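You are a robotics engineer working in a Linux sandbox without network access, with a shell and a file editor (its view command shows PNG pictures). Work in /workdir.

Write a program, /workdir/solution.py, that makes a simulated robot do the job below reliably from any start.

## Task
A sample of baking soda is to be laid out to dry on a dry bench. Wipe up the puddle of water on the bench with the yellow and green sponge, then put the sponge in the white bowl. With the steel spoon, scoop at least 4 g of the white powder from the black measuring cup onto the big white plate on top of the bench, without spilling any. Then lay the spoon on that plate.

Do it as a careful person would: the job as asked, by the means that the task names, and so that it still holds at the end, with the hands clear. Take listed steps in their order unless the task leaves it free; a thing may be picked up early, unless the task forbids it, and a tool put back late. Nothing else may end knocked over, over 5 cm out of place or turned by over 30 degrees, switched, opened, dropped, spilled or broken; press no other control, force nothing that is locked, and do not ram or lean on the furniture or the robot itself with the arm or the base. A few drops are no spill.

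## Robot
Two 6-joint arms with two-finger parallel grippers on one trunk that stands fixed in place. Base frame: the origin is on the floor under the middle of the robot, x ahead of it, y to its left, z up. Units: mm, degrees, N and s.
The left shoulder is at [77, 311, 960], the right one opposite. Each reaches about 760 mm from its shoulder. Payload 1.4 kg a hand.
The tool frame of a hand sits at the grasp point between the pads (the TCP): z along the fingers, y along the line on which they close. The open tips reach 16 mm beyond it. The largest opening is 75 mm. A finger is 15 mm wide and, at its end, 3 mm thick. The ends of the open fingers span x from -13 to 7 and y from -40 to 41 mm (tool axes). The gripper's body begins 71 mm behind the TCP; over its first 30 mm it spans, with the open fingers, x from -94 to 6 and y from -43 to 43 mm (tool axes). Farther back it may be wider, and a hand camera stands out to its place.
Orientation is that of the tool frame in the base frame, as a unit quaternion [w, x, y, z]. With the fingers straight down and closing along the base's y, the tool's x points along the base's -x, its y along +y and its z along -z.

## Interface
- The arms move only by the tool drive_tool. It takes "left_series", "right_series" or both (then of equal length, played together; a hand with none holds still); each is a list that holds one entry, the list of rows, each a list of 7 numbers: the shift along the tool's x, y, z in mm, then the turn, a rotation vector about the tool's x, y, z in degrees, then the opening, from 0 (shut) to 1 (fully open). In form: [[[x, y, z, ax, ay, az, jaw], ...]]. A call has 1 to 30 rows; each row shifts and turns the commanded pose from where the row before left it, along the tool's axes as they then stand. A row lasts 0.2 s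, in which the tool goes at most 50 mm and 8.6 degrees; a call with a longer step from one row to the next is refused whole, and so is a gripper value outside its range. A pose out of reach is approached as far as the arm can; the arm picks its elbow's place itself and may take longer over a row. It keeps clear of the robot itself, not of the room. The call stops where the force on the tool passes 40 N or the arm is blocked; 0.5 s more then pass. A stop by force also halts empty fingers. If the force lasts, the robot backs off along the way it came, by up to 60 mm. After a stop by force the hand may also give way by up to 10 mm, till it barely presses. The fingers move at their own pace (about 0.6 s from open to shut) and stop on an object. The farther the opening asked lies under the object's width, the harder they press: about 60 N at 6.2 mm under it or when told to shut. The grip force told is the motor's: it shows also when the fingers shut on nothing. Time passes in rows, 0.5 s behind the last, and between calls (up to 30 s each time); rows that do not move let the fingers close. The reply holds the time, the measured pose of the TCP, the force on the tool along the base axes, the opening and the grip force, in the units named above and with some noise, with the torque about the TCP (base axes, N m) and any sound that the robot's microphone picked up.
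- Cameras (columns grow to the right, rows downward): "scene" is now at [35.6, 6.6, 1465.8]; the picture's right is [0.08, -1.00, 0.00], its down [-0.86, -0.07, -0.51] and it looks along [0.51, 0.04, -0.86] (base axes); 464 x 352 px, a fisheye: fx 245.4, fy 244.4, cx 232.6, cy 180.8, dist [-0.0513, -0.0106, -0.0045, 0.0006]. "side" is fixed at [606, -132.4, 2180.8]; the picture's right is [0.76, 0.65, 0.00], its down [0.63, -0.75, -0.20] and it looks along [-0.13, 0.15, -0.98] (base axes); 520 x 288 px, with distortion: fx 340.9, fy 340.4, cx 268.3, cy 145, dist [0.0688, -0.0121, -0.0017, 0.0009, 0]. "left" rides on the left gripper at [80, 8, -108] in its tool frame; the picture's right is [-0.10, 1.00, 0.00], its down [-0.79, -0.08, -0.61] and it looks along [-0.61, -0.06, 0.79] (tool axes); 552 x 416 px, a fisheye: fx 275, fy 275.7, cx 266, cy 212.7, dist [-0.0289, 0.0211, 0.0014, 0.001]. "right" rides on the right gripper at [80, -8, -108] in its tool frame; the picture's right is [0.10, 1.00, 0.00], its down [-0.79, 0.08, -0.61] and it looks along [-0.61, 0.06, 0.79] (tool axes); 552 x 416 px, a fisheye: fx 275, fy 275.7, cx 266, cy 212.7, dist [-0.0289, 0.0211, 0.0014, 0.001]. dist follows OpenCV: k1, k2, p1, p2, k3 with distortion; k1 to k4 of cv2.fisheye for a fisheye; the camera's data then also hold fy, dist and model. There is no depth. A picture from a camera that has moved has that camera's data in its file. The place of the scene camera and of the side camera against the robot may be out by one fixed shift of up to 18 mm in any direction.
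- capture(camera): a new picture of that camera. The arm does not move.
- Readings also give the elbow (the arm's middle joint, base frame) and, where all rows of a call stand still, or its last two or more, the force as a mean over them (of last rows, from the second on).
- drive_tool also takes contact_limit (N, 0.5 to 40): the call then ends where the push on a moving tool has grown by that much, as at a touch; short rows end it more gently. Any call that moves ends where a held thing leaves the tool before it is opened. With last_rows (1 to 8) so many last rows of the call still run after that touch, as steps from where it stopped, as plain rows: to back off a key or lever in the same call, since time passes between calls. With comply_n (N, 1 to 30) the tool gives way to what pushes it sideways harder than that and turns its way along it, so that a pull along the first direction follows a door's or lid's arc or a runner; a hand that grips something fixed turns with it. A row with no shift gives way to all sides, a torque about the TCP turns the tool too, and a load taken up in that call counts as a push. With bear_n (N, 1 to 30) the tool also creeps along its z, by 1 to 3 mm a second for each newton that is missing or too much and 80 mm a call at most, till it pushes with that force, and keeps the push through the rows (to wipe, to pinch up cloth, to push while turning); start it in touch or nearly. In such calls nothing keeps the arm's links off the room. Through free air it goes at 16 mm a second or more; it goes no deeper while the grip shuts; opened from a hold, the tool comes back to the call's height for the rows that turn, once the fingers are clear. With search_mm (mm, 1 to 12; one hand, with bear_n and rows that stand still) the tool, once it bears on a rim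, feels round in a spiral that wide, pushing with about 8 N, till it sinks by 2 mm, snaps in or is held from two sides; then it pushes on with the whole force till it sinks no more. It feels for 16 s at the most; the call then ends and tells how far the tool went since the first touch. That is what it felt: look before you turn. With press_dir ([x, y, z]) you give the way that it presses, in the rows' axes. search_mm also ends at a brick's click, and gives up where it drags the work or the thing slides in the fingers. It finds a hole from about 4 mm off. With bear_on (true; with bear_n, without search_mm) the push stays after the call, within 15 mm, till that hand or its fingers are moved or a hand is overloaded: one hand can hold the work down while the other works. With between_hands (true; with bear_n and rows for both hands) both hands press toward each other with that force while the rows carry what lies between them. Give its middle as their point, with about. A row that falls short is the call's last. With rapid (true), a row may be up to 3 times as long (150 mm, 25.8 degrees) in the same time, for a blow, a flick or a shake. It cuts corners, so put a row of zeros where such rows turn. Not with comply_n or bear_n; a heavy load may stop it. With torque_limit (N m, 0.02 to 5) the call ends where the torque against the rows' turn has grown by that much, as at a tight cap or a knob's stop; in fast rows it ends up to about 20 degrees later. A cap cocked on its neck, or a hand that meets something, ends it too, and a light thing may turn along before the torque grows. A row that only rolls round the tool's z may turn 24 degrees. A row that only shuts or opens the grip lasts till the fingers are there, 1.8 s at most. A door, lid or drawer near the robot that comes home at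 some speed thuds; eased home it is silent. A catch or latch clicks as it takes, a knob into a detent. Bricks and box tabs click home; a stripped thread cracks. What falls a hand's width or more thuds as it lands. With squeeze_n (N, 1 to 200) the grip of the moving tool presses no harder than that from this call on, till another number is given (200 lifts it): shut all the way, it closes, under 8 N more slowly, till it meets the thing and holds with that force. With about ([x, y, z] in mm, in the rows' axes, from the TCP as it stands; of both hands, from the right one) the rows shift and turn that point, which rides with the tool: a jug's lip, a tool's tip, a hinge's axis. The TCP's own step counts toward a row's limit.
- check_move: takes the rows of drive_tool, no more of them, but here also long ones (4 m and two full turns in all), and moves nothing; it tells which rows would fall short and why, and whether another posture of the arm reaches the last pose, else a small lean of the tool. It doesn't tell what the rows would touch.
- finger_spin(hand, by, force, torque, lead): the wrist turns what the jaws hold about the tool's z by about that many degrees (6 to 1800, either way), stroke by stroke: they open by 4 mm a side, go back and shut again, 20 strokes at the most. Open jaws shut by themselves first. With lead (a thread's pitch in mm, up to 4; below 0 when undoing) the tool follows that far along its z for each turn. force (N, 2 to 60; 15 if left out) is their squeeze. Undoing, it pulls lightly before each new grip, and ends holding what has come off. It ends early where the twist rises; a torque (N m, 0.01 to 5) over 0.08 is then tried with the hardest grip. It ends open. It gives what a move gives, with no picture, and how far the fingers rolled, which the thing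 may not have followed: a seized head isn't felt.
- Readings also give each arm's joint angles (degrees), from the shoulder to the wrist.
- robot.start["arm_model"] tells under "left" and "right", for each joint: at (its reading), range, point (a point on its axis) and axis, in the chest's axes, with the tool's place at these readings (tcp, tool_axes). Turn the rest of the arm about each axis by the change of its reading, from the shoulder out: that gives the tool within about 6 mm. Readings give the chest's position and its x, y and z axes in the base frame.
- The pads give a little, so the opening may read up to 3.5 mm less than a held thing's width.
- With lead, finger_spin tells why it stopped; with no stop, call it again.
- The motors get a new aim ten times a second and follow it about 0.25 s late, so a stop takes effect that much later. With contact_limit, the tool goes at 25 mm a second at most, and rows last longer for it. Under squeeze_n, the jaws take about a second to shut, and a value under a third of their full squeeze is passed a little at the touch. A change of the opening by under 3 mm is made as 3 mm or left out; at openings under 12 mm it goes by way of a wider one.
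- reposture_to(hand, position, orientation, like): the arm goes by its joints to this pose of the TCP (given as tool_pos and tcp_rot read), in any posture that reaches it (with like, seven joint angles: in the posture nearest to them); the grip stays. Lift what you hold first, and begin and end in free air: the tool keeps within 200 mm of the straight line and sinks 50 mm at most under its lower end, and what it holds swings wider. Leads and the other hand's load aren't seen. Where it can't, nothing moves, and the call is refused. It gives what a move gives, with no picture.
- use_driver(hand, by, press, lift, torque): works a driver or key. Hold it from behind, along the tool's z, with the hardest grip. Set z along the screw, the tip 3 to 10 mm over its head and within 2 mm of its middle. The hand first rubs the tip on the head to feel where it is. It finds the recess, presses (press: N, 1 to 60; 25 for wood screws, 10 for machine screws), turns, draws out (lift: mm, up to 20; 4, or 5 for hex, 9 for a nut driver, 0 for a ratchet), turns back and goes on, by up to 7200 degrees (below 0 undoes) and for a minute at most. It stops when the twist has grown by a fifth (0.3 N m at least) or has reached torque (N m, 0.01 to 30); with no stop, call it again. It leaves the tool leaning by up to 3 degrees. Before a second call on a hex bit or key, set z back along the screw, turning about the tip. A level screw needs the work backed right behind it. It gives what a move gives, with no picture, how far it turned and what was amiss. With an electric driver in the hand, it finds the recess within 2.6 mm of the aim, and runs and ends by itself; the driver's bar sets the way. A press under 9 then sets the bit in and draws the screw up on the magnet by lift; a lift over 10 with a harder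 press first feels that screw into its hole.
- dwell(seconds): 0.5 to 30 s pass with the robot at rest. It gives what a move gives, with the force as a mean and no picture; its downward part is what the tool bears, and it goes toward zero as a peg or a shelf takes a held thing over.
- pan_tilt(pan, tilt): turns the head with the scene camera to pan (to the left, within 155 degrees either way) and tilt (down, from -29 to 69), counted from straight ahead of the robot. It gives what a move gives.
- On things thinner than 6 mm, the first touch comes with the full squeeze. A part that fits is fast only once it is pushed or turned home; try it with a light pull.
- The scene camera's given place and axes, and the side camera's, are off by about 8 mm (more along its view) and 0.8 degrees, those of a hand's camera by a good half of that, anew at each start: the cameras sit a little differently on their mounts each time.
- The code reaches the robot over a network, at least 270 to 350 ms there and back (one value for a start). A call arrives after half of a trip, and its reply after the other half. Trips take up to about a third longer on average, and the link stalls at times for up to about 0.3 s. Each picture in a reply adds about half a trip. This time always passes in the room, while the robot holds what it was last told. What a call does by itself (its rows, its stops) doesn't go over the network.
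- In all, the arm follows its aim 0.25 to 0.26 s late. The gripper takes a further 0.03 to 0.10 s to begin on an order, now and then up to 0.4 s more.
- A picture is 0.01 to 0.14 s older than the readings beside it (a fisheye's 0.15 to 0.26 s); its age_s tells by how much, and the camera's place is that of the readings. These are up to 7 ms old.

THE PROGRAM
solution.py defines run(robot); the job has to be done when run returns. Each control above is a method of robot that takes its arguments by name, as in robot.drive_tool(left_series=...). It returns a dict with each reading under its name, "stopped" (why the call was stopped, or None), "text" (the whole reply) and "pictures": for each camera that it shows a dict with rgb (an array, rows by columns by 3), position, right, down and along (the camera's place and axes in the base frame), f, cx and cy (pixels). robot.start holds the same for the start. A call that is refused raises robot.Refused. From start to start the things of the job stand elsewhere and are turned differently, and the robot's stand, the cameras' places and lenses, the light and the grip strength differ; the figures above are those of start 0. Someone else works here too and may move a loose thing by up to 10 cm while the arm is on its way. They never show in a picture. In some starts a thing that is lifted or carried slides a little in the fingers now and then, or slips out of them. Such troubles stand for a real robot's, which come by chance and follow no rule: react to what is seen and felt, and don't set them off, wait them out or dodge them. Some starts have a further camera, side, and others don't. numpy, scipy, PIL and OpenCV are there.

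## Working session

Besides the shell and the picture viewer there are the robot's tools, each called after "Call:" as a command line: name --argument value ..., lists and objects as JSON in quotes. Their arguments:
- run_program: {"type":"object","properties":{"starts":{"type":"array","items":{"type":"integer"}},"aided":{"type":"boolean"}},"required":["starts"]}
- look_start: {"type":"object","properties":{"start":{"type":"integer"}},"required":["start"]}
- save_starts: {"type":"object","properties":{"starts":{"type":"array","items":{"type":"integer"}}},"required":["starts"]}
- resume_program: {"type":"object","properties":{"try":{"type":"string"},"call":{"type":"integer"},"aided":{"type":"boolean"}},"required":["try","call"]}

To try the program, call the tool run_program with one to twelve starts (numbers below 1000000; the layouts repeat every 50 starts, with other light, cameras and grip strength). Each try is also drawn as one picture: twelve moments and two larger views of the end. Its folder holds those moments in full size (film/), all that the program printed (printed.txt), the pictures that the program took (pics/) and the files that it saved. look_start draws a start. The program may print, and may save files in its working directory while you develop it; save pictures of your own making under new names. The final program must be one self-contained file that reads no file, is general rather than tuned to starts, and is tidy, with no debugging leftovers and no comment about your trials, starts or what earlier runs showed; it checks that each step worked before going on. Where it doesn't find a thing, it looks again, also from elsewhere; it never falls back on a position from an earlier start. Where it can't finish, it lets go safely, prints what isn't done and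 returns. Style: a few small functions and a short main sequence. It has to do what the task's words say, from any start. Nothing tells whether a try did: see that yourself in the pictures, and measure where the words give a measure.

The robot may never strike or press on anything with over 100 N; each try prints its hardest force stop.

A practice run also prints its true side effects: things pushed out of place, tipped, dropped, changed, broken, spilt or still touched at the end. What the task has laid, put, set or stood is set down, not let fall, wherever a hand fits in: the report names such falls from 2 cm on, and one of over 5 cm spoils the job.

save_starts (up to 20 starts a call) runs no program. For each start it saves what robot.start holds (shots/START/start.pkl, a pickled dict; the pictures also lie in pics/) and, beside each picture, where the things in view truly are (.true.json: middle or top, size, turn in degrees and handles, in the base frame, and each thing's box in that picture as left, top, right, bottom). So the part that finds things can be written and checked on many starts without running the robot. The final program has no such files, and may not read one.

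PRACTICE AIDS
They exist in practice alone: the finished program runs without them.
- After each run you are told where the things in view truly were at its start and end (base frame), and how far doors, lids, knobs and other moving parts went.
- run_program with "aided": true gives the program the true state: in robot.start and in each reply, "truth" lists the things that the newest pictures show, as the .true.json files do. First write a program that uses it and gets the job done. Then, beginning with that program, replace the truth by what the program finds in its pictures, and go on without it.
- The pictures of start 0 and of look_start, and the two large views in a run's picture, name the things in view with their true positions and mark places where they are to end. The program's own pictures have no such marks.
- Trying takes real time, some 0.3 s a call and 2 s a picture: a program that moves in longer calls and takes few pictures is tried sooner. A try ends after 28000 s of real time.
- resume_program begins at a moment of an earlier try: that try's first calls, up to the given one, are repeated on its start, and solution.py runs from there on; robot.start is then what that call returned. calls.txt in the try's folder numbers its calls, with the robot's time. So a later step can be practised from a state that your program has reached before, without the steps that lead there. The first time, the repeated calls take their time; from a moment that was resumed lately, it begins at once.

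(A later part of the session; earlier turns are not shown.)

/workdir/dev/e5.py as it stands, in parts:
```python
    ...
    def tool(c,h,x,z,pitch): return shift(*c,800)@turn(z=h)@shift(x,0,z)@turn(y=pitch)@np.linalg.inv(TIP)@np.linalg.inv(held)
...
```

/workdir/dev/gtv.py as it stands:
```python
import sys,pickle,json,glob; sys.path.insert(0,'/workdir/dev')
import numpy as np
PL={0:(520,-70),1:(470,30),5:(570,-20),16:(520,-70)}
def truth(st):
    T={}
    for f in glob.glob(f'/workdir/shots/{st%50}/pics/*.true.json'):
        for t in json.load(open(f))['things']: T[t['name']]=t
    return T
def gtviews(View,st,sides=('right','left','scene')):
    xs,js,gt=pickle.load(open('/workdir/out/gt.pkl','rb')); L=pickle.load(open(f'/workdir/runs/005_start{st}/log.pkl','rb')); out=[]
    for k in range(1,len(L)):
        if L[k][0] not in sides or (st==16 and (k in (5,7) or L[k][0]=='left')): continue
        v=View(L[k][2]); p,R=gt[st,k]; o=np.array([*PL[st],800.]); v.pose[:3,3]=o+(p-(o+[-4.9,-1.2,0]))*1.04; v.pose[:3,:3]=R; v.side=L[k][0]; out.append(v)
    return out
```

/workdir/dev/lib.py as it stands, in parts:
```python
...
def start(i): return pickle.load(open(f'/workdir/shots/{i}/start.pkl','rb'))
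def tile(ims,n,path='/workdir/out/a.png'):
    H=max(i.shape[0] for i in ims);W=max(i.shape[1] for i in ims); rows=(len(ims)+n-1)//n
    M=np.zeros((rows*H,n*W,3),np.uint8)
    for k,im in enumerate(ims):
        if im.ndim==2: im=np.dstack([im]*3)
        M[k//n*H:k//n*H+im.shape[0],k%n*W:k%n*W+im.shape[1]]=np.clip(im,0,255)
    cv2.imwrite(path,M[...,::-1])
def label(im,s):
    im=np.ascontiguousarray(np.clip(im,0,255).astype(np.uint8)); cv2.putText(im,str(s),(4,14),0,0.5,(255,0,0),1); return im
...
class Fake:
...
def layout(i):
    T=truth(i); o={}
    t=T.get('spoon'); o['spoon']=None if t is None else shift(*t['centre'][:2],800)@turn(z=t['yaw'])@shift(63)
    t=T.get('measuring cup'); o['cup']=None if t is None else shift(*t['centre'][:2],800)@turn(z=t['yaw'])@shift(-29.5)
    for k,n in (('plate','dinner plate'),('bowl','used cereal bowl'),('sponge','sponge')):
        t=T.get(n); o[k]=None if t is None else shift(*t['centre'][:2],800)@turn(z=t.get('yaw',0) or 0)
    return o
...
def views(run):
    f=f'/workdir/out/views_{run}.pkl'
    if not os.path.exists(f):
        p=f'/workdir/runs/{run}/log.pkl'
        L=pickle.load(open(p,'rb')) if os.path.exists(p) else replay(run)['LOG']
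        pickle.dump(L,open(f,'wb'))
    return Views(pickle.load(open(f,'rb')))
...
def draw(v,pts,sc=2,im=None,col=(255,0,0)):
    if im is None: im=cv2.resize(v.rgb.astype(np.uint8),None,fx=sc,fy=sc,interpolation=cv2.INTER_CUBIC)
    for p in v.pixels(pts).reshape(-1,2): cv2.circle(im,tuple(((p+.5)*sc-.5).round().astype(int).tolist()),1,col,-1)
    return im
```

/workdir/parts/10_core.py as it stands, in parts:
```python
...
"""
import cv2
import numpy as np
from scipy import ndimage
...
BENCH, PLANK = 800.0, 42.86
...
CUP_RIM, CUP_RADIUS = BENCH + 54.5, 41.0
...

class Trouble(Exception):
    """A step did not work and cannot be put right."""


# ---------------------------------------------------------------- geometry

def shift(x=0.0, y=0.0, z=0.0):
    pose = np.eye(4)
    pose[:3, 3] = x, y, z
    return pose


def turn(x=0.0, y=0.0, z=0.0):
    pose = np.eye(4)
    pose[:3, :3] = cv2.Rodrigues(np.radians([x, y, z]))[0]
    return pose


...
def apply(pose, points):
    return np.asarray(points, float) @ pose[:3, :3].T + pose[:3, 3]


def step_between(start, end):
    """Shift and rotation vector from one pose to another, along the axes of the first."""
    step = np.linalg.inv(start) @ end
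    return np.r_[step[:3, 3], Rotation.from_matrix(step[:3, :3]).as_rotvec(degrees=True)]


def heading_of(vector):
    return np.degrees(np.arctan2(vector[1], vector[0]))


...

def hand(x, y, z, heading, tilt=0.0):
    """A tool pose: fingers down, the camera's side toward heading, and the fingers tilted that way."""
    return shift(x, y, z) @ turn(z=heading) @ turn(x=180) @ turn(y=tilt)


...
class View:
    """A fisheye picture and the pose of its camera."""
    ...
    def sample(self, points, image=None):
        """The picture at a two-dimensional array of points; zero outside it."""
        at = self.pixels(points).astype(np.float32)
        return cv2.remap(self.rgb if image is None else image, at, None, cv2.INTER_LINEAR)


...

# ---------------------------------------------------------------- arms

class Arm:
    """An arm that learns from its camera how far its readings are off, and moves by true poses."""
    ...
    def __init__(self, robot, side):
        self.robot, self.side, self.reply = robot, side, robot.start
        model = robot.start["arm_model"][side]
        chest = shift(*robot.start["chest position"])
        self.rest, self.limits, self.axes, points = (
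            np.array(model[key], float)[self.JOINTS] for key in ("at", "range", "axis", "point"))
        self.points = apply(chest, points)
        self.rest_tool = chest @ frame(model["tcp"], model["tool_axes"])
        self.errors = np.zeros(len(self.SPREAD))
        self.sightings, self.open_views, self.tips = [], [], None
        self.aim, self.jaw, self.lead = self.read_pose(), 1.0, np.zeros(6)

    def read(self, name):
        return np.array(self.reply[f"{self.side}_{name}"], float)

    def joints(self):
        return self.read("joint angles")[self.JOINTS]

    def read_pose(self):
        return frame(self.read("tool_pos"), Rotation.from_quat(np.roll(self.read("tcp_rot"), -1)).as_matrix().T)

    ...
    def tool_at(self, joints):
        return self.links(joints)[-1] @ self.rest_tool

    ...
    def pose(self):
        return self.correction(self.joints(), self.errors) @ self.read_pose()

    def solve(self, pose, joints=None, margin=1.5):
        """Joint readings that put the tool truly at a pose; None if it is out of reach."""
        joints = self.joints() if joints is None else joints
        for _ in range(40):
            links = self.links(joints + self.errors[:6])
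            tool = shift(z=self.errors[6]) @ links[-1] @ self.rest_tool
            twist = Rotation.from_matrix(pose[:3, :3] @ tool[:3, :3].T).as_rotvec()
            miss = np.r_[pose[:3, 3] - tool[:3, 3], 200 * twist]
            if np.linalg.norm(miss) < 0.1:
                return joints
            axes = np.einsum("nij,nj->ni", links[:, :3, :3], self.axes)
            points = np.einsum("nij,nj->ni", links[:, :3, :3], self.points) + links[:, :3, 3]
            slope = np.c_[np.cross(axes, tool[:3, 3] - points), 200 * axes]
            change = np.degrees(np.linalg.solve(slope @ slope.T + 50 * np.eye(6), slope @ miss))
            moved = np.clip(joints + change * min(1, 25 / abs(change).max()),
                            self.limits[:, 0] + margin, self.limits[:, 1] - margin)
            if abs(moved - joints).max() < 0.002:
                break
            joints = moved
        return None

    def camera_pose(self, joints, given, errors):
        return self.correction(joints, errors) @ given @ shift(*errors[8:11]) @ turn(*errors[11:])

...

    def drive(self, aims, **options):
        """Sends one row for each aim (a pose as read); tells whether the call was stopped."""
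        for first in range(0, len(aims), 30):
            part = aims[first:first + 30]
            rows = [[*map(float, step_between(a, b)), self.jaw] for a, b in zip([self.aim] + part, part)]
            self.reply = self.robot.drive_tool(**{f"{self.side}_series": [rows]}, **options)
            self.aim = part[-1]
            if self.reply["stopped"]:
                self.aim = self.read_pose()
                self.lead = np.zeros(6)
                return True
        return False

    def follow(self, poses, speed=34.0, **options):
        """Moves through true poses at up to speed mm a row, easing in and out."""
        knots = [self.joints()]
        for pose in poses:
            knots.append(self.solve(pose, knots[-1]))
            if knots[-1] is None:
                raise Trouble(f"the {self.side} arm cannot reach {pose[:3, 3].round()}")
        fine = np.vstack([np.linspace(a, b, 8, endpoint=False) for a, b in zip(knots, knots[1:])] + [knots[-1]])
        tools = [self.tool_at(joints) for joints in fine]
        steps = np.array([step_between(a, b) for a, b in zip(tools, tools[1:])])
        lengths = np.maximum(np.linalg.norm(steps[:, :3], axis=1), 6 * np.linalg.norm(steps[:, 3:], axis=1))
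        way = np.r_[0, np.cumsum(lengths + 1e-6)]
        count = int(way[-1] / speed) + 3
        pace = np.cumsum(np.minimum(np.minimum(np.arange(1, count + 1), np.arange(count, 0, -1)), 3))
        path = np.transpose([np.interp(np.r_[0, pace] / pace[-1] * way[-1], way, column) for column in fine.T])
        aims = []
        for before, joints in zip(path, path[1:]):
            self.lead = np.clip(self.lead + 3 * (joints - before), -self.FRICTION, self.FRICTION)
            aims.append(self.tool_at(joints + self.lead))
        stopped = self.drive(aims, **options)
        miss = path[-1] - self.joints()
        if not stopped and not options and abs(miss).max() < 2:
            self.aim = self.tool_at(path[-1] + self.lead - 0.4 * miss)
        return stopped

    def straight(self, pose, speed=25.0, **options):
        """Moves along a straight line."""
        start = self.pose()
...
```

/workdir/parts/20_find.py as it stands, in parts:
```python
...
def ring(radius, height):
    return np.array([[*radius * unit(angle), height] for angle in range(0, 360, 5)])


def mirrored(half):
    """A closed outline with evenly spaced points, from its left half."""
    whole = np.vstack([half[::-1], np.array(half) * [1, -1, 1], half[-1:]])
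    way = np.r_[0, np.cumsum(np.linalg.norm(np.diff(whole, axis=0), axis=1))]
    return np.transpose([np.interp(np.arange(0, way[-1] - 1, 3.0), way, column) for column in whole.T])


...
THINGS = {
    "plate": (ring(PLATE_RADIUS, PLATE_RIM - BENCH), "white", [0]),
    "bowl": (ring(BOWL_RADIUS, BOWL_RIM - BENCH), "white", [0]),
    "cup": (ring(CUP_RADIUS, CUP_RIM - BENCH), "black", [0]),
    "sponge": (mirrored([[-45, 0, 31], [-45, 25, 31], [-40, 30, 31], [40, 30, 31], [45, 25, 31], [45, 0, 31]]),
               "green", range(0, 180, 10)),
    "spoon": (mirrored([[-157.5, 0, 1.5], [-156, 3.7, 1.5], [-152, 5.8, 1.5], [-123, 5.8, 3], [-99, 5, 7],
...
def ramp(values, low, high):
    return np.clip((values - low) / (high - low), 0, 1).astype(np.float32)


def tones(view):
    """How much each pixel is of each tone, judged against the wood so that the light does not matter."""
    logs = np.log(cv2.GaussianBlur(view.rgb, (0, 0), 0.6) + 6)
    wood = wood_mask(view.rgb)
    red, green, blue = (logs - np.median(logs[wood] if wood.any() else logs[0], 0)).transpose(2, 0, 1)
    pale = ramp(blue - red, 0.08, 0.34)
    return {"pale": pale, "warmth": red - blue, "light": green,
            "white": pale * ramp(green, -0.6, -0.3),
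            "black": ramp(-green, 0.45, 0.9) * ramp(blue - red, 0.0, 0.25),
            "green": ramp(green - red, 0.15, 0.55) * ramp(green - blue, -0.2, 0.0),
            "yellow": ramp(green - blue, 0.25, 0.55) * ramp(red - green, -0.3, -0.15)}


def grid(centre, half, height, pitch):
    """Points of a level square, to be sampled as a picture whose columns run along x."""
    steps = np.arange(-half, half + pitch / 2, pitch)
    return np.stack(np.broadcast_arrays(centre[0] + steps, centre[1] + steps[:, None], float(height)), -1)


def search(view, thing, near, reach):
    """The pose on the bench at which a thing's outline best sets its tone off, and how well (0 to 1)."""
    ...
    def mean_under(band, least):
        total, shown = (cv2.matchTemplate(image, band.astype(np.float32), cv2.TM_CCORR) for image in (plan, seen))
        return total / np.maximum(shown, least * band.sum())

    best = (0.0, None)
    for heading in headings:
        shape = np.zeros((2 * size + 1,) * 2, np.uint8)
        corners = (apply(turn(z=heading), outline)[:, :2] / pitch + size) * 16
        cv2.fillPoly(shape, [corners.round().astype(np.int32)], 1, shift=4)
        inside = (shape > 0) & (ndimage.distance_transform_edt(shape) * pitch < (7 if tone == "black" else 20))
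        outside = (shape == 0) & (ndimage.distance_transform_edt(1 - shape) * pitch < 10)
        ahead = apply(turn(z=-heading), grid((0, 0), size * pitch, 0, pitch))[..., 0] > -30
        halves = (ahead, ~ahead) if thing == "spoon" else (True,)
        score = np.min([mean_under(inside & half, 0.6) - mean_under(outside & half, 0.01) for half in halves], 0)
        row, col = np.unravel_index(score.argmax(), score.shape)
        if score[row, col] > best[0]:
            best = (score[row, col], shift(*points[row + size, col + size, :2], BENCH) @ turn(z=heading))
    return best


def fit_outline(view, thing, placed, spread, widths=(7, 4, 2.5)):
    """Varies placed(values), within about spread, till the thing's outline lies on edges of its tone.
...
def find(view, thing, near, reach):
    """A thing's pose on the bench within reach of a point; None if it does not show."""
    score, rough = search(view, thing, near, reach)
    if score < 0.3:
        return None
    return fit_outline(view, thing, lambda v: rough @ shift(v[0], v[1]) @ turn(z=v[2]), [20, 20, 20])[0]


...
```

View /workdir/out/a.png

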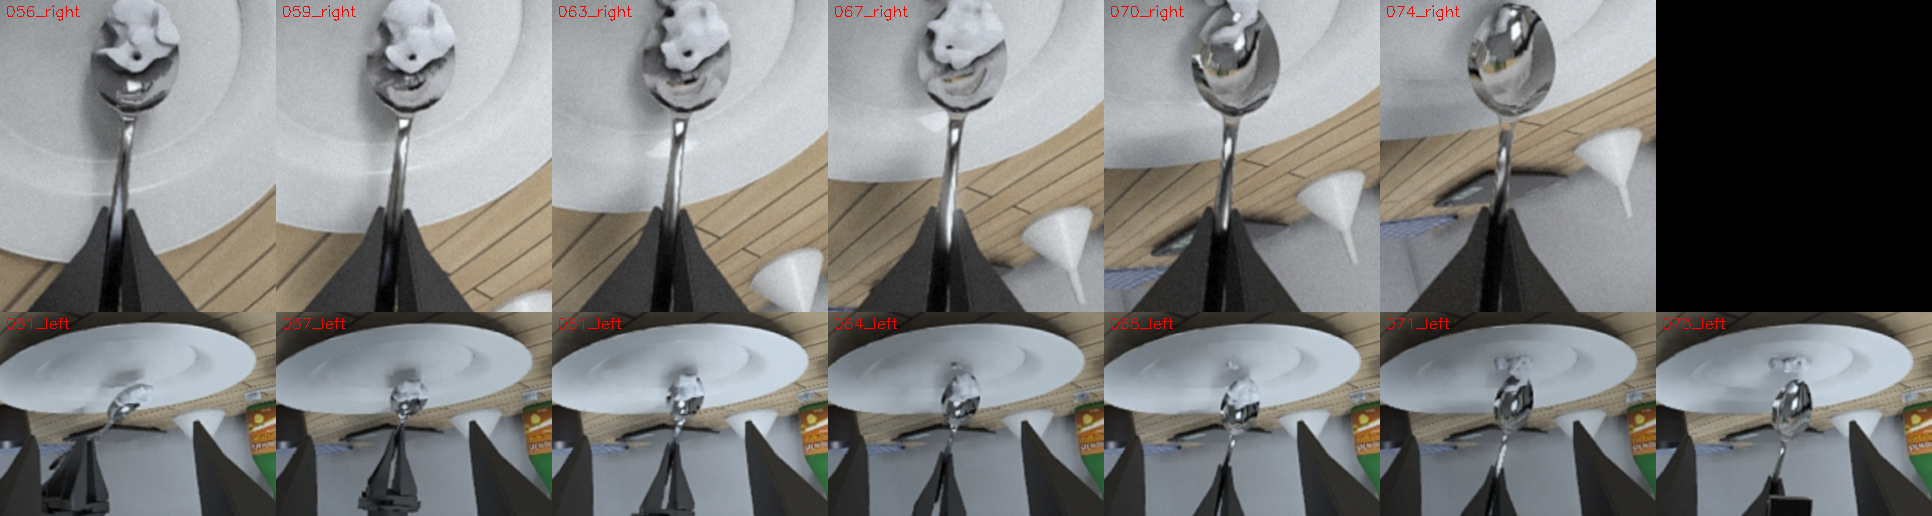

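```bash
cd /workdir && rm resume.json; cat > dev/plan0.py <<'E'
exec(open('/workdir/dev/lib.py').read())
def block(xs,ys,zs): return np.stack(np.meshgrid(*(np.linspace(a,b,int((b-a)/18)+2) for a,b in (xs,ys,zs))),-1).reshape(-1,3)
HAND=np.vstack([block((-13,7),(-22,22),(0,14)),block((-45,6),(-35,35),(-35,-30)),block((-94,6),(-43,43),(-101,-71)),block((62,98),(-26,26),(-126,-90)),block((-90,0),(-45,45),(-230,-120))])
def obstacles(o,skip=()):
    c=[(*o['plate'][:2,3],134.5,824),(*o['bowl'][:2,3],74,868),(*o['cup'][:2,3],41,855)]+[(*apply(o['cup'],[d,0,0])[:2],12,855) for d in (52,70,88)]
    return np.array(c)
def clearance(pose,obs):
    p=apply(pose,HAND)[:,None]
    return np.hypot(np.maximum(np.linalg.norm(p[...,:2]-obs[:,:2],axis=-1)-obs[:,2],0),np.maximum(p[...,2]-obs[:,3],0)).min()
SH=np.array([60,-300.])
def seed(arm,pose):
    j=arm.joints().copy(); sh=arm.points[0][:2]; rho=heading_of(pose[:2,3]-sh); j[0]=rho
    j[1:5]=40,100,60,90
    j[5]=np.clip((rho-heading_of(pose[:2,0]))%360-180,-110,110); return j
def ok(arm,p): return arm.solve(p,seed(arm,p)) is not None
E
python - <<'E'
exec(open('/workdir/dev/plan0.py').read())
for i in range(50):
    o=layout(i); R=Arm(Fake(i),'right')
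    if any(v is None for v in o.values()): print(i,'missing',[k for k,v in o.items() if v is None]); continue
    obs=obstacles(o); s=f"{i:2d} sp {apply(o['spoon'],[-80,0,0])[:2]} {heading_of(o['spoon'][:2,0]):5.0f} "
    for t in (30,20,10,0,-15):
        G=o['spoon']@hand(-80,0,18,0,t)
        s+=f"| {t}: {int(ok(R,G))}{int(ok(R,shift(z=50)@G))} c{clearance(G,obs):4.0f} "
    print(s,'cup',round(np.linalg.norm(o['cup'][:2,3]-SH)),'plate',round(np.linalg.norm(o['plate'][:2,3]-SH)),'bowl',round(np.linalg.norm(o['bowl'][:2,3]+[-60,-300])))
E
```

```text
 0 sp [ 330. -133.]   -90 | 30: 11 c  21 | 20: 11 c  22 | 10: 11 c  26 | 0: 11 c  32 | -15: 11 c  40  cup 430 plate 514 bowl 598
 1 sp [ 298.2 -160. ]    94 | 30: 11 c  24 | 20: 11 c  24 | 10: 11 c  30 | 0: 11 c  42 | -15: 00 c  64  cup 405 plate 526 bowl 564
 2 sp [ 268.2 -142.9]    84 | 30: 11 c  76 | 20: 11 c  77 | 10: 00 c  78 | 0: 00 c  75 | -15: 00 c  63  cup 428 plate 496 bowl 573
 3 sp [ 310.2 -216. ]    94 | 30: 11 c  23 | 20: 11 c  26 | 10: 11 c  31 | 0: 11 c  33 | -15: 11 c  38  cup 419 plate 539 bowl 622
 4 sp [274.7 -89.3]   106 | 30: 11 c  66 | 20: 11 c  67 | 10: 11 c  65 | 0: 11 c  64 | -15: 00 c  61  cup 414 plate 526 bowl 561
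 5 sp [368.5 -58.1]   -85 | 30: 10 c  36 | 20: 11 c  37 | 10: 11 c  40 | 0: 11 c  42 | -15: 11 c  38  cup 407 plate 582 bowl 660
 6 sp [337.8 -70.4]  -103 | 30: 10 c   8 | 20: 11 c  15 | 10: 11 c  22 | 0: 11 c  30 | -15: 11 c  42  cup 440 plate 566 bowl 617
 7 sp [ 322.5 -183.6]   102 | 30: 11 c  36 | 20: 11 c  36 | 10: 11 c  40 | 0: 11 c  49 | -15: 11 c  64  cup 403 plate 539 bowl 617
 8 sp [ 252.9 -194. ]    93 | 30: 11 c 118 | 20: 11 c 119 | 10: 11 c 118 | 0: 11 c 113 | -15: 00 c  90  cup 414 plate 496 bowl 573
 9 sp [375.  -61.3]  -100 | 30: 00 c  25 | 20: 10 c  27 | 10: 11 c  30 | 0: 11 c  34 | -15: 11 c  36  cup 429 plate 559 bowl 682
10 sp [ 315.4 -169.8]    98 | 30: 11 c  80 | 20: 11 c  81 | 10: 11 c  82 | 0: 11 c  88 | -15: 11 c  84  cup 435 plate 539 bowl 642
11 sp [ 384.4 -221.8]    98 | 30: 11 c  29 | 20: 11 c  32 | 10: 11 c  33 | 0: 11 c  33 | -15: 11 c  33  cup 441 plate 582 bowl 671
12 sp [ 404. -101.]   -90 | 30: 10 c   0 | 20: 11 c   7 | 10: 11 c  16 | 0: 11 c  24 | -15: 11 c  23  cup 514 plate 582 bowl 671
13 sp [375.5 -14.1]   -85 | 30: 00 c  29 | 20: 10 c  31 | 10: 11 c  34 | 0: 11 c  37 | -15: 11 c  39  cup 516 plate 607 bowl 638
14 sp [ 330. -133.]   -90 | 30: 11 c  21 | 20: 11 c  22 | 10: 11 c  26 | 0: 11 c  32 | -15: 11 c  40  cup 465 plate 514 bowl 633
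15 sp [315.2 -43. ]    94 | 30: 11 c  22 | 20: 00 c  29 | 10: 00 c  37 | 0: 00 c  53 | -15: 00 c  50  cup 387 plate 566 bowl 614
16 sp [323.2 -58.3]  -101 | 30: 10 c  27 | 20: 11 c  29 | 10: 11 c  32 | 0: 11 c  35 | -15: 11 c  37  cup 446 plate 514 bowl 633
17 sp [280. -83.]   -90 | 30: 11 c  21 | 20: 11 c  22 | 10: 11 c  26 | 0: 11 c  32 | -15: 11 c  40  cup 386 plate 496 bowl 573
18 sp [318.7 -72.8]   -72 | 30: 11 c  44 | 20: 11 c  45 | 10: 11 c  46 | 0: 11 c  45 | -15: 11 c  44  cup 458 plate 539 bowl 622
19 sp [ 280. -133.]   -90 | 30: 11 c  21 | 20: 11 c  22 | 10: 11 c  26 | 0: 11 c  32 | -15: 11 c  36  cup 272 plate 470 bowl 585
20 sp [ 279.4 -259.8]    98 | 30: 11 c  16 | 20: 11 c  16 | 10: 11 c  16 | 0: 11 c  16 | -15: 11 c  16  cup 316 plate 470 bowl 585
21 sp [ 273.5 -166.6]   102 | 30: 11 c  85 | 20: 11 c  85 | 10: 11 c  83 | 0: 11 c  80 | -15: 11 c  76  cup 411 plate 496 bowl 551
22 sp [316.  -63.7]   -73 | 30: 11 c  46 | 20: 11 c  46 | 10: 11 c  46 | 0: 11 c  46 | -15: 11 c  44  cup 455 plate 539 bowl 575
23 sp [ 366.9 -128.5]   -76 | 30: 11 c  54 | 20: 11 c  54 | 10: 11 c  56 | 0: 11 c  59 | -15: 11 c  65  cup 528 plate 582 bowl 671
24 sp [380. -83.]   -90 | 30: 10 c  21 | 20: 11 c  22 | 10: 11 c  26 | 0: 11 c  32 | -15: 11 c  40  cup 419 plate 582 bowl 671
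25 sp [ 330.6 -132.2]   -82 | 30: 11 c  35 | 20: 11 c  44 | 10: 11 c  59 | 0: 11 c  65 | -15: 11 c  46  cup 455 plate 566 bowl 614
26 sp [343.3 -82. ]   -91 | 30: 11 c   7 | 20: 11 c  10 | 10: 11 c  17 | 0: 11 c  25 | -15: 11 c  27  cup 330 plate 539 bowl 640
27 sp [ 275.6 -105.6]   -75 | 30: 11 c  41 | 20: 11 c  42 | 10: 11 c  44 | 0: 11 c  47 | -15: 11 c  50  cup 413 plate 496 bowl 524
28 sp [285. -60.]   -90 | 30: 11 c  24 | 20: 11 c  26 | 10: 11 c  28 | 0: 11 c  29 | -15: 11 c  26  cup 390 plate 470 bowl 585
29 sp [373.6 -64.6]   -75 | 30: 11 c  45 | 20: 11 c  46 | 10: 11 c  48 | 0: 11 c  51 | -15: 11 c  55  cup 475 plate 607 bowl 664
30 sp [371.3 -32.2]   -81 | 30: 00 c  37 | 20: 11 c  38 | 10: 11 c  39 | 0: 11 c  38 | -15: 11 c  36  cup 412 plate 582 bowl 671
31 sp [ 375.6 -160.4]    75 | 30: 11 c  52 | 20: 11 c  53 | 10: 00 c  56 | 0: 00 c  57 | -15: 00 c  56  cup 439 plate 582 bowl 664
32 sp [330. -83.]   -90 | 30: 11 c  21 | 20: 11 c  22 | 10: 11 c  26 | 0: 11 c  32 | -15: 11 c  40  cup 367 plate 539 bowl 613
33 sp [313.3  22.3]   -74 | 30: 00 c  48 | 20: 11 c  47 | 10: 11 c  46 | 0: 11 c  44 | -15: 11 c  41  cup 378 plate 566 bowl 612
34 sp [326.  -44.3]  -100 | 30: 00 c   9 | 20: 11 c  20 | 10: 11 c  25 | 0: 11 c  32 | -15: 11 c  43  cup 395 plate 566 bowl 614
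35 sp [384.9  52. ]   -93 | 30: 00 c  25 | 20: 00 c  27 | 10: 00 c  29 | 0: 10 c  29 | -15: 11 c  27  cup 468 plate 607 bowl 627
36 sp [ 251.2 -183. ]    94 | 30: 11 c  66 | 20: 11 c  67 | 10: 11 c  70 | 0: 11 c  75 | -15: 00 c  81  cup 350 plate 496 bowl 515
37 sp [ 333.  -205.7]   100 | 30: 11 c  45 | 20: 11 c  45 | 10: 11 c  48 | 0: 11 c  58 | -15: 11 c  79  cup 463 plate 539 bowl 609
38 sp [338.7 -70.2]   -99 | 30: 10 c   4 | 20: 11 c   8 | 10: 11 c  16 | 0: 11 c  25 | -15: 11 c  27  cup 369 plate 539 bowl 622
39 sp [373.8 -63. ]   -86 | 30: 10 c  30 | 20: 11 c  32 | 10: 11 c  34 | 0: 11 c  38 | -15: 11 c  41  cup 476 plate 582 bowl 630
40 sp [394.9 -92. ]   -93 | 30: 10 c   4 | 20: 11 c   8 | 10: 11 c  17 | 0: 11 c  25 | -15: 11 c  28  cup 481 plate 582 bowl 671
41 sp [356.9 -37.5]   -76 | 30: 10 c  52 | 20: 11 c  52 | 10: 11 c  51 | 0: 11 c  50 | -15: 11 c  48  cup 465 plate 582 bowl 671
42 sp [ 280. -133.]   -90 | 30: 11 c  21 | 20: 11 c  22 | 10: 11 c  26 | 0: 11 c  32 | -15: 11 c  40  cup 292 plate 470 bowl 583
43 sp [ 348.8 -169. ]    86 | 30: 11 c  64 | 20: 11 c  65 | 10: 11 c  68 | 0: 11 c  71 | -15: 00 c  58  cup 436 plate 553 bowl 582
44 sp [257.9 -64.5]   -76 | 30: 11 c  52 | 20: 11 c  53 | 10: 11 c  53 | 0: 11 c  53 | -15: 11 c  52  cup 299 plate 496 bowl 574
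45 sp [280. -33.]   -90 | 30: 10 c  17 | 20: 11 c  20 | 10: 11 c  24 | 0: 11 c  29 | -15: 11 c  29  cup 288 plate 498 bowl 568
46 sp [ 330. -133.]   -90 | 30: 11 c  21 | 20: 11 c  22 | 10: 11 c  26 | 0: 11 c  32 | -15: 11 c  40  cup 365 plate 514 bowl 603
47 sp [ 286.3 -155. ]    91 | 30: 11 c  28 | 20: 11 c  29 | 10: 11 c  34 | 0: 11 c  44 | -15: 00 c  48  cup 346 plate 496 bowl 573
48 sp [330. -83.]   -90 | 30: 11 c  21 | 20: 11 c  22 | 10: 11 c  26 | 0: 11 c  32 | -15: 11 c  40  cup 381 plate 539 bowl 622
49 sp [ 256.8 -170.3]   -79 | 30: 11 c  59 | 20: 11 c  59 | 10: 11 c  61 | 0: 11 c  64 | -15: 11 c  69  cup 374 plate 470 bowl 530
```

```bash
cd /workdir && cat dev/tfind.py; python - <<'E'
exec(open('/workdir/dev/lib.py').read())
V=views('010_start1'); ims=[]
for k in (1,5,6,7,8):
    v=V[k]; c=find(v,'cup',(438,-199),40); 
    if c is None: continue
    print(k,c[:2,3])
    g=apply(shift(*c[:2,3],800)@turn(z=-141),grid((30,0),80,53,0.4))
    im=label(v.sample(g)*1.5,k)
    for x in range(-40,111,20): cv2.line(im,(int((x+50)/.4),0),(int((x+50)/.4),12),(255,0,0))
    for y in range(-40,41,10): cv2.line(im,(388,int((y+80)/.4)),(400,int((y+80)/.4)),(255,0,0))
    ims.append(im)
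tile(ims,5)
E
```

```text
import time
exec(open('parts/10_core.py').read()); exec(open('parts/20_find.py').read()); exec(open('dev/gtv.py').read())
np.set_printoptions(precision=1,suppress=True,linewidth=170)
def tpos(T,n):
    if n=='plate': return np.array(T['dinner plate']['centre'][:2]),0
    if n=='bowl': return np.array(T['used cereal bowl']['centre'][:2]),0
    if n=='cup': t=T['measuring cup']; return np.array(t['centre'][:2])-29.5*unit(t['yaw']),0
    if n=='spoon': t=T['spoon']; return np.array(t['centre'][:2])+63*unit(t['yaw']),t['yaw']
    t=T['sponge']; c=np.array(t['corners']); return np.array(t['centre'][:2]),heading_of(c[1]-c[0])
if __name__=='__main__':
  for st in (0,1,5,16):
    T=truth(st); E={}
    for v in gtviews(View,st):
        if v.side!='scene':
            L=v.clear; L[315:]=0
            for poly in ([[205,160],[180,160],[60,310],[215,310]],[[325,165],[355,165],[480,320],[315,320]]): cv2.fillPoly(L,[np.array(poly)],0)
        for n in THINGS:
            p,h=tpos(T,n); o=apply(shift(*p,800)@turn(z=h),THINGS[n][0])
            vis=v.sample(o[None],v.clear).mean(); d=np.linalg.norm(o.mean(0)-v.pose[:3,3])
            if v.side!='scene' and (vis<0.7 or d>(450 if n in('plate','bowl') else 340)): continue
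            t=time.time(); near,reach=((500,0),420) if v.side=='scene' else (p+[20,-15],130)
            sc,ro=search(v,n,near,reach); f,sh=fit_outline(v,n,lambda x: ro@shift(x[0],x[1])@turn(z=x[2]),[20,20,20])
            dh=(heading_of(f[:3,0])-h+90)%(180 if n=='sponge' else 360)-90 if n in('sponge','spoon') else 0
            E.setdefault((v.side=='scene',n),[]).append([*(f[:2,3]-p),dh,sc*10,sh*10,time.time()-t])
    for k,e in sorted(E.items()):
        e=np.array(e); print(st,k,len(e),np.median(e,0),*(('maxdev',abs(e-np.median(e,0)).max(0)[:3],'min',e.min(0)[3:5]) if len(e)>1 else ()))
1 [ 438.9 -198.7]
5 [ 438.8 -195.1]
6 [ 437.3 -199.6]
7 [ 437.9 -198.9]
8 [ 437.3 -198.6]replay ended: Trouble('the right arm cannot reach [469. -37. 894.]')
```

View /workdir/out/a.png

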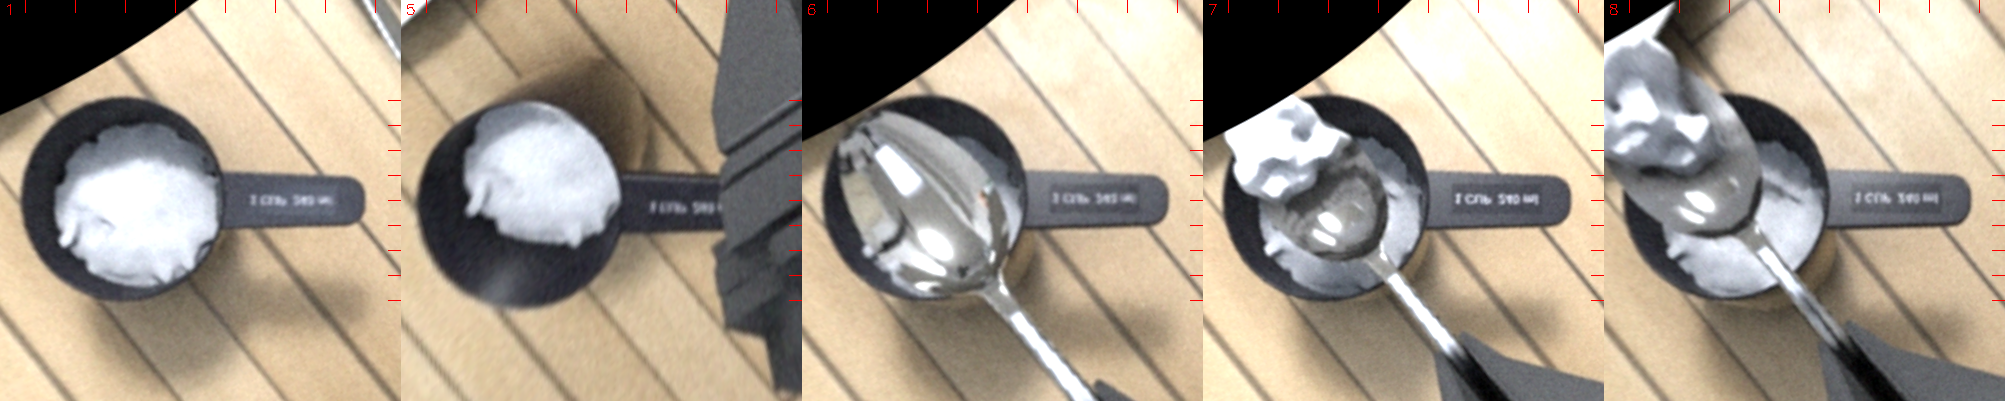

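```bash
cd /workdir && python - <<'E'
s=open('parts/20_find.py').read()
s=s.replace('''    "cup": (ring(CUP_RADIUS, CUP_RIM - BENCH), "black", [0]),
    "sponge": (mirrored([[-45, 0, 31], [-45, 25, 31], [-40, 30, 31], [40, 30, 31], [45, 25, 31], [45, 0, 31]]),
               "green", range(0, 180, 10)),''','''    "cup": (mirrored([*ring(CUP_RADIUS, CUP_RIM - BENCH)[36:2:-1], [90, 9.5, 53], [96, 6, 53], [97, 0, 53]]),
            "black", range(0, 360, 10)),
    "sponge": (mirrored([[-46, 0, 31], [-46, 27, 31], [-41, 32, 31], [41, 32, 31], [46, 27, 31], [46, 0, 31]]),
               "green", range(0, 180, 10)),''')
s=s.replace('''"black": ramp(-green, 0.45, 0.9) * ramp(blue - red, 0.0, 0.25),''','''"black": (pale + ramp(-green, 0.45, 0.9) * ramp(blue - red, 0.0, 0.25)) / 2,''')
s=s.replace('''(7 if tone == "black" else 20))''','''20)''')
s=s.replace('''        halves = (ahead, ~ahead) if thing == "spoon" else (True,)
        score = np.min([mean_under(inside & half, 0.6) - mean_under(outside & half, 0.01) for half in halves], 0)''','''        parts = ((ahead, 1), (~ahead, 2)) if thing == "spoon" else ((True, 1),)
        score = np.min([weight * (mean_under(inside & part, 0.5) - mean_under(outside & part, 0.01))
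                        for part, weight in parts], 0)''')
open('parts/20_find.py','w').write(s)
E
cat > dev/t2.py <<'E'
exec(open('/workdir/dev/lib.py').read())
import time
for i in range(50):
    o=layout(i); v=View(start(i)['pictures']['scene']); s=f'{i:2d} '; t=time.time()
    for n in THINGS:
        sc,p=search(v,n,(500,0),420)
        d=np.linalg.norm(p[:2,3]-o[n][:2,3]); dh=(heading_of(p[:2,0])-heading_of(o[n][:2,0])+180)%360-180
        s+=f'| {n} {sc:.2f} '+(f'{d:3.0f}' if d<40 else f'BAD{p[:2,3].round()}')+(f' {dh:4.0f}' if n in('cup','spoon') else '')
    print(s,round(time.time()-t,1))
E
python dev/t2.py
```

```text
 0 | plate 0.38   4| bowl 0.50   5| cup 0.38 BAD[ 395. -207.] -169| sponge 0.68   4| spoon 0.48 BAD[773. 117.] -174 1.2
 1 | plate 0.58  12| bowl 0.39  18| cup 0.40  10    1| sponge 0.58  16| spoon 0.64  10   -2 1.3
 2 | plate 0.53  21| bowl 0.48  21| cup 0.41 BAD[ 365. -195.]  -99| sponge 0.38  22| spoon 0.56  14   -4 1.2
 3 | plate 0.55  20| bowl 0.53  29| cup 0.40  30    7| sponge 0.61  24| spoon 0.54  18   -2 1.3
 4 | plate 0.54  11| bowl 0.51  11| cup 0.41 BAD[ 806. -309.]  -73| sponge 0.48  12| spoon 0.58  16   -2 1.2
 5 | plate 0.61   6| bowl 0.53   7| cup 0.36  24   88| sponge 0.62   5| spoon 0.47 BAD[824. 153.] -179 1.2
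 6 | plate 0.23  24| bowl 0.20  34| cup 0.31 BAD[ 383. -165.] -136| sponge 0.44  22| spoon 0.33  33  -77 1.2
 7 | plate 0.61  17| bowl 0.48  21| cup 0.37 BAD[ 419. -255.]  112| sponge 0.63  21| spoon 0.51  18    2 1.3
 8 | plate 0.52  10| bowl 0.57  15| cup 0.41  21   -3| sponge 0.67   8| spoon 0.56  13   -1 1.2
 9 | plate 0.44  20| bowl 0.51  38| cup 0.39  22    7| sponge 0.51  28| spoon 0.40  16    4 1.2
10 | plate 0.28  12| bowl 0.52  11| cup 0.38 BAD[ 377. -150.]  173| sponge 0.61  14| spoon 0.48 BAD[779. 156.]   -2 1.2
11 | plate 0.55   5| bowl 0.52   7| cup 0.36 BAD[ 449. -207.]  164| sponge 0.58   1| spoon 0.54  11   -2 1.2
12 | plate 0.27  26| bowl 0.37 BAD[566.  51.]| cup 0.37 BAD[ 380. -129.] -124| sponge 0.51  29| spoon 0.32 BAD[341. 261.]  -82 1.2
13 | plate 0.32  12| bowl 0.41  10| cup 0.35 BAD[377. -99.]   58| sponge 0.61   9| spoon 0.40 BAD[827. 225.] -179 1.2
14 | plate 0.58  12| bowl 0.48  12| cup 0.36 BAD[ 437. -276.]  -62| sponge 0.70   7| spoon 0.52  13    2 1.2
15 | plate 0.24   9| bowl 0.38  19| cup 0.63   2    0| sponge 0.64  16| spoon 0.64 BAD[302. -45.]   86 1.1
16 | plate 0.47   7| bowl 0.45   8| cup 0.40   6    0| sponge 0.64  10| spoon 0.40  10    1 1.1
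17 | plate 0.44   7| bowl 0.50  16| cup 0.59   7    0| sponge 0.62  13| spoon 0.57   7    2 1.1
18 | plate 0.41  13| bowl 0.50  19| cup 0.38 BAD[ 119. -312.]   54| sponge 0.64  19| spoon 0.37 BAD[ 263. -204.] -104 1.2
19 | plate 0.57   2| bowl 0.47   4| cup 0.53   5   -3| sponge 0.69   3| spoon 0.55   5    2 1.2
20 | plate 0.60  14| bowl 0.47  13| cup 0.34  11  118| sponge 0.68  13| spoon 0.55  17   -2 1.2
21 | plate 0.52  10| bowl 0.57  13| cup 0.41 BAD[ 800. -357.]  -72| sponge 0.66  10| spoon 0.59 BAD[ 287. -138.]   86 1.2
22 | plate 0.30  14| bowl 0.52  22| cup 0.34 BAD[ 425. -132.]   76| sponge 0.64  16| spoon 0.48 BAD[ 326. -102.]  -99 1.2
23 | plate 0.30   4| bowl 0.45   7| cup 0.32 BAD[ 830. -372.]   47| sponge 0.57   3| spoon 0.28 BAD[824.  87.]  176 1.2
24 | plate 0.55  10| bowl 0.52  20| cup 0.36   4  130| sponge 0.62  15| spoon 0.47  10    2 1.2
25 | plate 0.54  18| bowl 0.51  15| cup 0.36  12   -1| sponge 0.61  16| spoon 0.40  22    2 1.2
26 | plate 0.46   7| bowl 0.47   5| cup 0.63   6    3| sponge 0.67   3| spoon 0.51  12    3 1.2
27 | plate 0.53  15| bowl 0.57  24| cup 0.39 BAD[ 377. -183.]  159| sponge 0.65  18| spoon 0.53 BAD[698. 162.]  171 1.2
28 | plate 0.47   6| bowl 0.37   9| cup 0.49  10   -6| sponge 0.69   7| spoon 0.53   8    2 1.2
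29 | plate 0.31 BAD[ 671. -231.]| bowl 0.47  12| cup 0.33 BAD[ 917. -330.]  -63| sponge 0.57  13| spoon 0.34 BAD[830. 144.]  167 1.1
30 | plate 0.24  11| bowl 0.32  14| cup 0.38  14    0| sponge 0.67   8| spoon 0.32 BAD[458. -51.]   89 1.1
31 | plate 0.32  18| bowl 0.50  27| cup 0.46  19    5| sponge 0.61  23| spoon 0.59  15   -3 1.2
32 | plate 0.47  16| bowl 0.56  27| cup 0.41  12   -2| sponge 0.66  25| spoon 0.53 BAD[749. 156.] -174 1.2
33 | plate 0.31  23| bowl 0.55  26| cup 0.33 BAD[ 332. -105.]   93| sponge 0.66  26| spoon 0.49 BAD[755. 207.]  166 1.1
34 | plate 0.48   3| bowl 0.53  11| cup 0.40  17    1| sponge 0.56   9| spoon 0.50  12    4 1.2
35 | plate 0.35  22| bowl 0.46  36| cup 0.38 BAD[ 386. -168.]   92| sponge 0.44  36| spoon 0.43  14    5 1.2
36 | plate 0.45  19| bowl 0.63  24| cup 0.55  34    3| sponge 0.64  18| spoon 0.54  20   -2 1.1
37 | plate 0.57  11| bowl 0.43  14| cup 0.35 BAD[ 440. -264.]  -69| sponge 0.66  13| spoon 0.61  10    0 1.2
38 | plate 0.38   8| bowl 0.48   6| cup 0.43   4   -2| sponge 0.60   9| spoon 0.42  10    3 1.1
39 | plate 0.34  31| bowl 0.49 BAD[644. 255.]| cup 0.37 BAD[ 869. -273.]  -20| sponge 0.60  38| spoon 0.40 BAD[776. 171.] -178 1.1
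40 | plate 0.48   6| bowl 0.49  12| cup 0.33 BAD[ 392. -186.]  128| sponge 0.62   9| spoon 0.31 BAD[422. -60.]  161 1.1
41 | plate 0.39   8| bowl 0.28 BAD[227. -78.]| cup 0.36 BAD[ 377. -192.] -123| sponge 0.44   5| spoon 0.34 BAD[524. 129.]   76 1.1
42 | plate 0.46  10| bowl 0.44  16| cup 0.57   5   -1| sponge 0.73  12| spoon 0.56 BAD[218. 159.] -178 1.1
43 | plate 0.52   6| bowl 0.52  13| cup 0.42  15    3| sponge 0.61  10| spoon 0.56   5   -2 1.1
44 | plate 0.59  18| bowl 0.42  17| cup 0.54  13    3| sponge 0.69  18| spoon 0.51 BAD[740. 150.]  172 1.1
45 | plate 0.56  14| bowl 0.53  15| cup 0.60  18   -0| sponge 0.69  14| spoon 0.57  14    2 1.1
46 | plate 0.30  28| bowl 0.28 BAD[491. -27.]| cup 0.56  33   -1| sponge 0.47  29| spoon 0.43  24    2 1.1
47 | plate 0.44  12| bowl 0.55  15| cup 0.35  13 -167| sponge 0.66  15| spoon 0.57   7   -3 1.1
48 | plate 0.55  19| bowl 0.43  25| cup 0.36  19   -3| sponge 0.69  27| spoon 0.59  12    2 1.1
49 | plate 0.51   5| bowl 0.57   6| cup 0.41  18    0| sponge 0.67   5| spoon 0.54 BAD[719. 114.]  175 1.1
```

```bash
cd /workdir && python - <<'E'
s=open('parts/10_core.py').read()
i=s.index('# ---------------------------------------------------------------- arms')
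core,arm=s[:i].rstrip()+'\n',s[i:]
core=core.replace('''class Trouble(Exception):
    """A step did not work and cannot be put right."""
''','''class Trouble(Exception):
    """A step did not work and cannot be put right."""


class Slipped(Trouble):
    """The hand does not hold what it should."""
''').replace("import cv2\n","from itertools import product\n\nimport cv2\n")
core=core.replace('''def hand(x, y, z, heading, tilt=0.0):''','''def distance(pose, other):
    return np.linalg.norm(pose[:2, 3] - other[:2, 3])


def block(*spans):
    """Points that fill a box."""
    return np.array(list(product(*(np.linspace(low, high, int((high - low) / 15) + 2) for low, high in spans))))


def hand(x, y, z, heading, tilt=0.0):''')
open('parts/10_core.py','w').write(core)
open('parts/30_arm.py','w').write('\n\n'+arm)
s=open('parts/30_arm.py').read()
s=s.replace('''        self.aim, self.jaw, self.lead = self.read_pose(), 1.0, np.zeros(6)
''','''        self.aim, self.jaw, self.lead = self.read_pose(), 1.0, np.zeros(6)
        self.held, self.held_width = None, 0.0  # the pose of what it holds, in the tool's frame
''')
s=s.replace('''    def solve(self, pose, joints=None, margin=1.5):
        """Joint readings that put the tool truly at a pose; None if it is out of reach."""
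        joints = self.joints() if joints is None else joints
''','''    def bearing(self, pose):
        """The heading from the shoulder to a place."""
        return heading_of(pose[:2, 3] - self.points[0, :2])

    def solve(self, pose, margin=1.5):
        """Joint readings that put the tool truly at a pose; None if it is out of reach."""
        roll = (self.bearing(pose) - heading_of(pose[:2, 1]) - 90) % 360 - 180
        joints = np.array([self.bearing(pose), 40, 100, 60, 90, np.clip(roll, -110, 110)])
''')
s=s.replace('''    def camera_pose(self''','''    def leaned(self, pose, angle, pivot):
        """A tool pose swung about a place so that the fingers point farther away from the shoulder."""
        about = shift(*pivot[:3, 3]) @ turn(z=self.bearing(pivot))
        return about @ turn(y=-angle) @ np.linalg.inv(about) @ pose

    def within_reach(self, pose, pivot=None):
        """A tool pose, leaned no more than the arm needs to reach it."""
        for angle in range(0, 66, 5):
            leaned = self.leaned(pose, angle, pose if pivot is None else pivot)
            if self.solve(leaned, margin=4) is not None:
                return leaned
        raise Trouble(f"the {self.side} arm cannot reach {pose[:3, 3].round()}")

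    def camera_pose(self''')
i=s.index('    def drive(self')
s=s[:i]+'''    def drive(self, aims, **options):
        """Sends one row for each aim, which is a pose as the arm reads it."""
        for first in range(0, len(aims), 30):
            part = aims[first:first + 30]
            rows = [[*map(float, step_between(a, b)), self.jaw] for a, b in zip([self.aim] + part, part)]
            self.reply = self.robot.drive_tool(**{f"{self.side}_series": [rows]}, **options)
            self.aim = self.read_pose() if self.reply["stopped"] else part[-1]
            if self.held is not None and self.read("finger_gap") < 0.4 * self.held_width:
                raise Slipped(f"the {self.side} hand lost what it held")
            if self.reply["stopped"]:
                raise Slipped(f"the {self.side} arm was stopped: {self.reply['stopped']}")

    def follow(self, poses, speed=34.0):
        """Moves through true poses at up to speed mm a row, easing in and out."""
        knots = [self.joints()] + [self.solve(pose, margin=0.5) for pose in poses]
        if any(joints is None for joints in knots):
            raise Trouble(f"the {self.side} arm cannot reach {poses[-1][:3, 3].round()}")
        fine = np.vstack([np.linspace(a, b, 8, endpoint=False) for a, b in zip(knots, knots[1:])] + [knots[-1]])
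        tools = [self.tool_at(joints) for joints in fine]
        steps = np.array([step_between(a, b) for a, b in zip(tools, tools[1:])])
        lengths = np.maximum(np.linalg.norm(steps[:, :3], axis=1), 6 * np.linalg.norm(steps[:, 3:], axis=1))
        way = np.r_[0, np.cumsum(lengths + 1e-6)]
        count = int(way[-1] / speed) + 3
        pace = np.cumsum(np.minimum(np.minimum(np.arange(1, count + 1), np.arange(count, 0, -1)), 3))
        path = np.transpose([np.interp(np.r_[0, pace] / pace[-1] * way[-1], way, column) for column in fine.T])
        aims = []
        for before, joints in zip(path, path[1:]):
            self.lead = np.clip(self.lead + 3 * (joints - before), -self.FRICTION, self.FRICTION)
            aims.append(self.tool_at(joints + self.lead))
        self.drive(aims)
        miss = path[-1] - self.joints()
        if abs(miss).max() < 2:
            self.aim = self.tool_at(path[-1] + self.lead - 0.4 * miss)

    def travel(self, goal, height=BENCH + 95, speed=34.0):
        """Rises above the things on the bench, moves over and comes down to a pose."""
        start = self.pose()
        if distance(start, goal) < 25 and abs(step_between(start, goal)[3:]).max() < 25:
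            return self.follow([goal], speed)
        raised = [shift(z=height - pose[2, 3]) @ pose for pose in (start, goal) if pose[2, 3] < height]
        self.follow([*map(self.within_reach, raised), goal], speed)

    def grip(self, opening, **options):
        """Sets the opening and waits till the fingers rest."""
        self.jaw = opening / 75
        for _ in range(4):
            before = self.read("finger_gap")
            self.drive([self.aim] * 4, **options)
            if min(abs(self.read("finger_gap") - gap) for gap in (before, opening)) < 1:
                break
        return float(self.read("finger_gap"))
'''
open('parts/30_arm.py','w').write(s)
E
python - <<'E'
exec(open('/workdir/dev/lib.py').read())
V=views('010_start1')
sp=find(V[3],'spoon',(283,-79),40); held=np.linalg.inv(V[4].tool)@sp
ims=[]
for k in (4,5,6):
    v=V[k]
    for d in ((0,0),(5,0),(0,5),(-5,-5)):
        f=lambda x: v.tool@shift(x[0]+d[0],x[1],x[2])@turn(x[3],x[4]+d[1],x[5])@held
        p,sh=fit_outline(v,'spoon',f,[8,1.5,3,1.5,8,1.5],widths=(12,7,4,2.5))
        print(k,d,step_between(v.tool@held@shift(31,0,14),p@shift(31,0,14)),round(sh,2))
    ims.append(draw(v,apply(p,THINGS['spoon'][0]),3)[:700,550:1150])
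    ims.append(cv2.resize(v.tones['pale']*255,None,fx=3,fy=3)[:700,550:1150])
tile(ims[::2]+ims[1::2],3)
E
```

```text
4 (0, 0) [ 1.6  0.1 -1.6  0.9  0.2 -0.3] 0.82
4 (5, 0) [ 1.6  0.1 -1.8  0.7  0.6 -0.3] 0.83
4 (0, 5) [ 1.6  0.1 -1.6  0.8  0.1 -0.2] 0.83
4 (-5, -5) [ 1.6  0.1 -1.7  0.8  0.4 -0.3] 0.83
5 (0, 0) [ 2.2 -0.5 -0.6 -0.7  0.7 -0.6] 0.9
5 (5, 0) [ 2.2 -0.5 -0.6 -0.7  0.9 -0.6] 0.91
5 (0, 5) [ 2.3 -0.5 -0.5 -0.7  0.6 -0.6] 0.9
5 (-5, -5) [ 2.2 -0.5 -0.6 -0.7  0.9 -0.6] 0.9
6 (0, 0) [ -6.8  -7.    4.1 -21.9  14.3  -3.3] 0.6
6 (5, 0) [-20.6   3.6  31.1   0.4  25.9   0.7] 0.64
6 (0, 5) [-21.1   3.4  31.3   0.   27.3   0.6] 0.63
6 (-5, -5) [ -7.6   1.9  42.6  -0.1 -23.    0.6] 0.52
```

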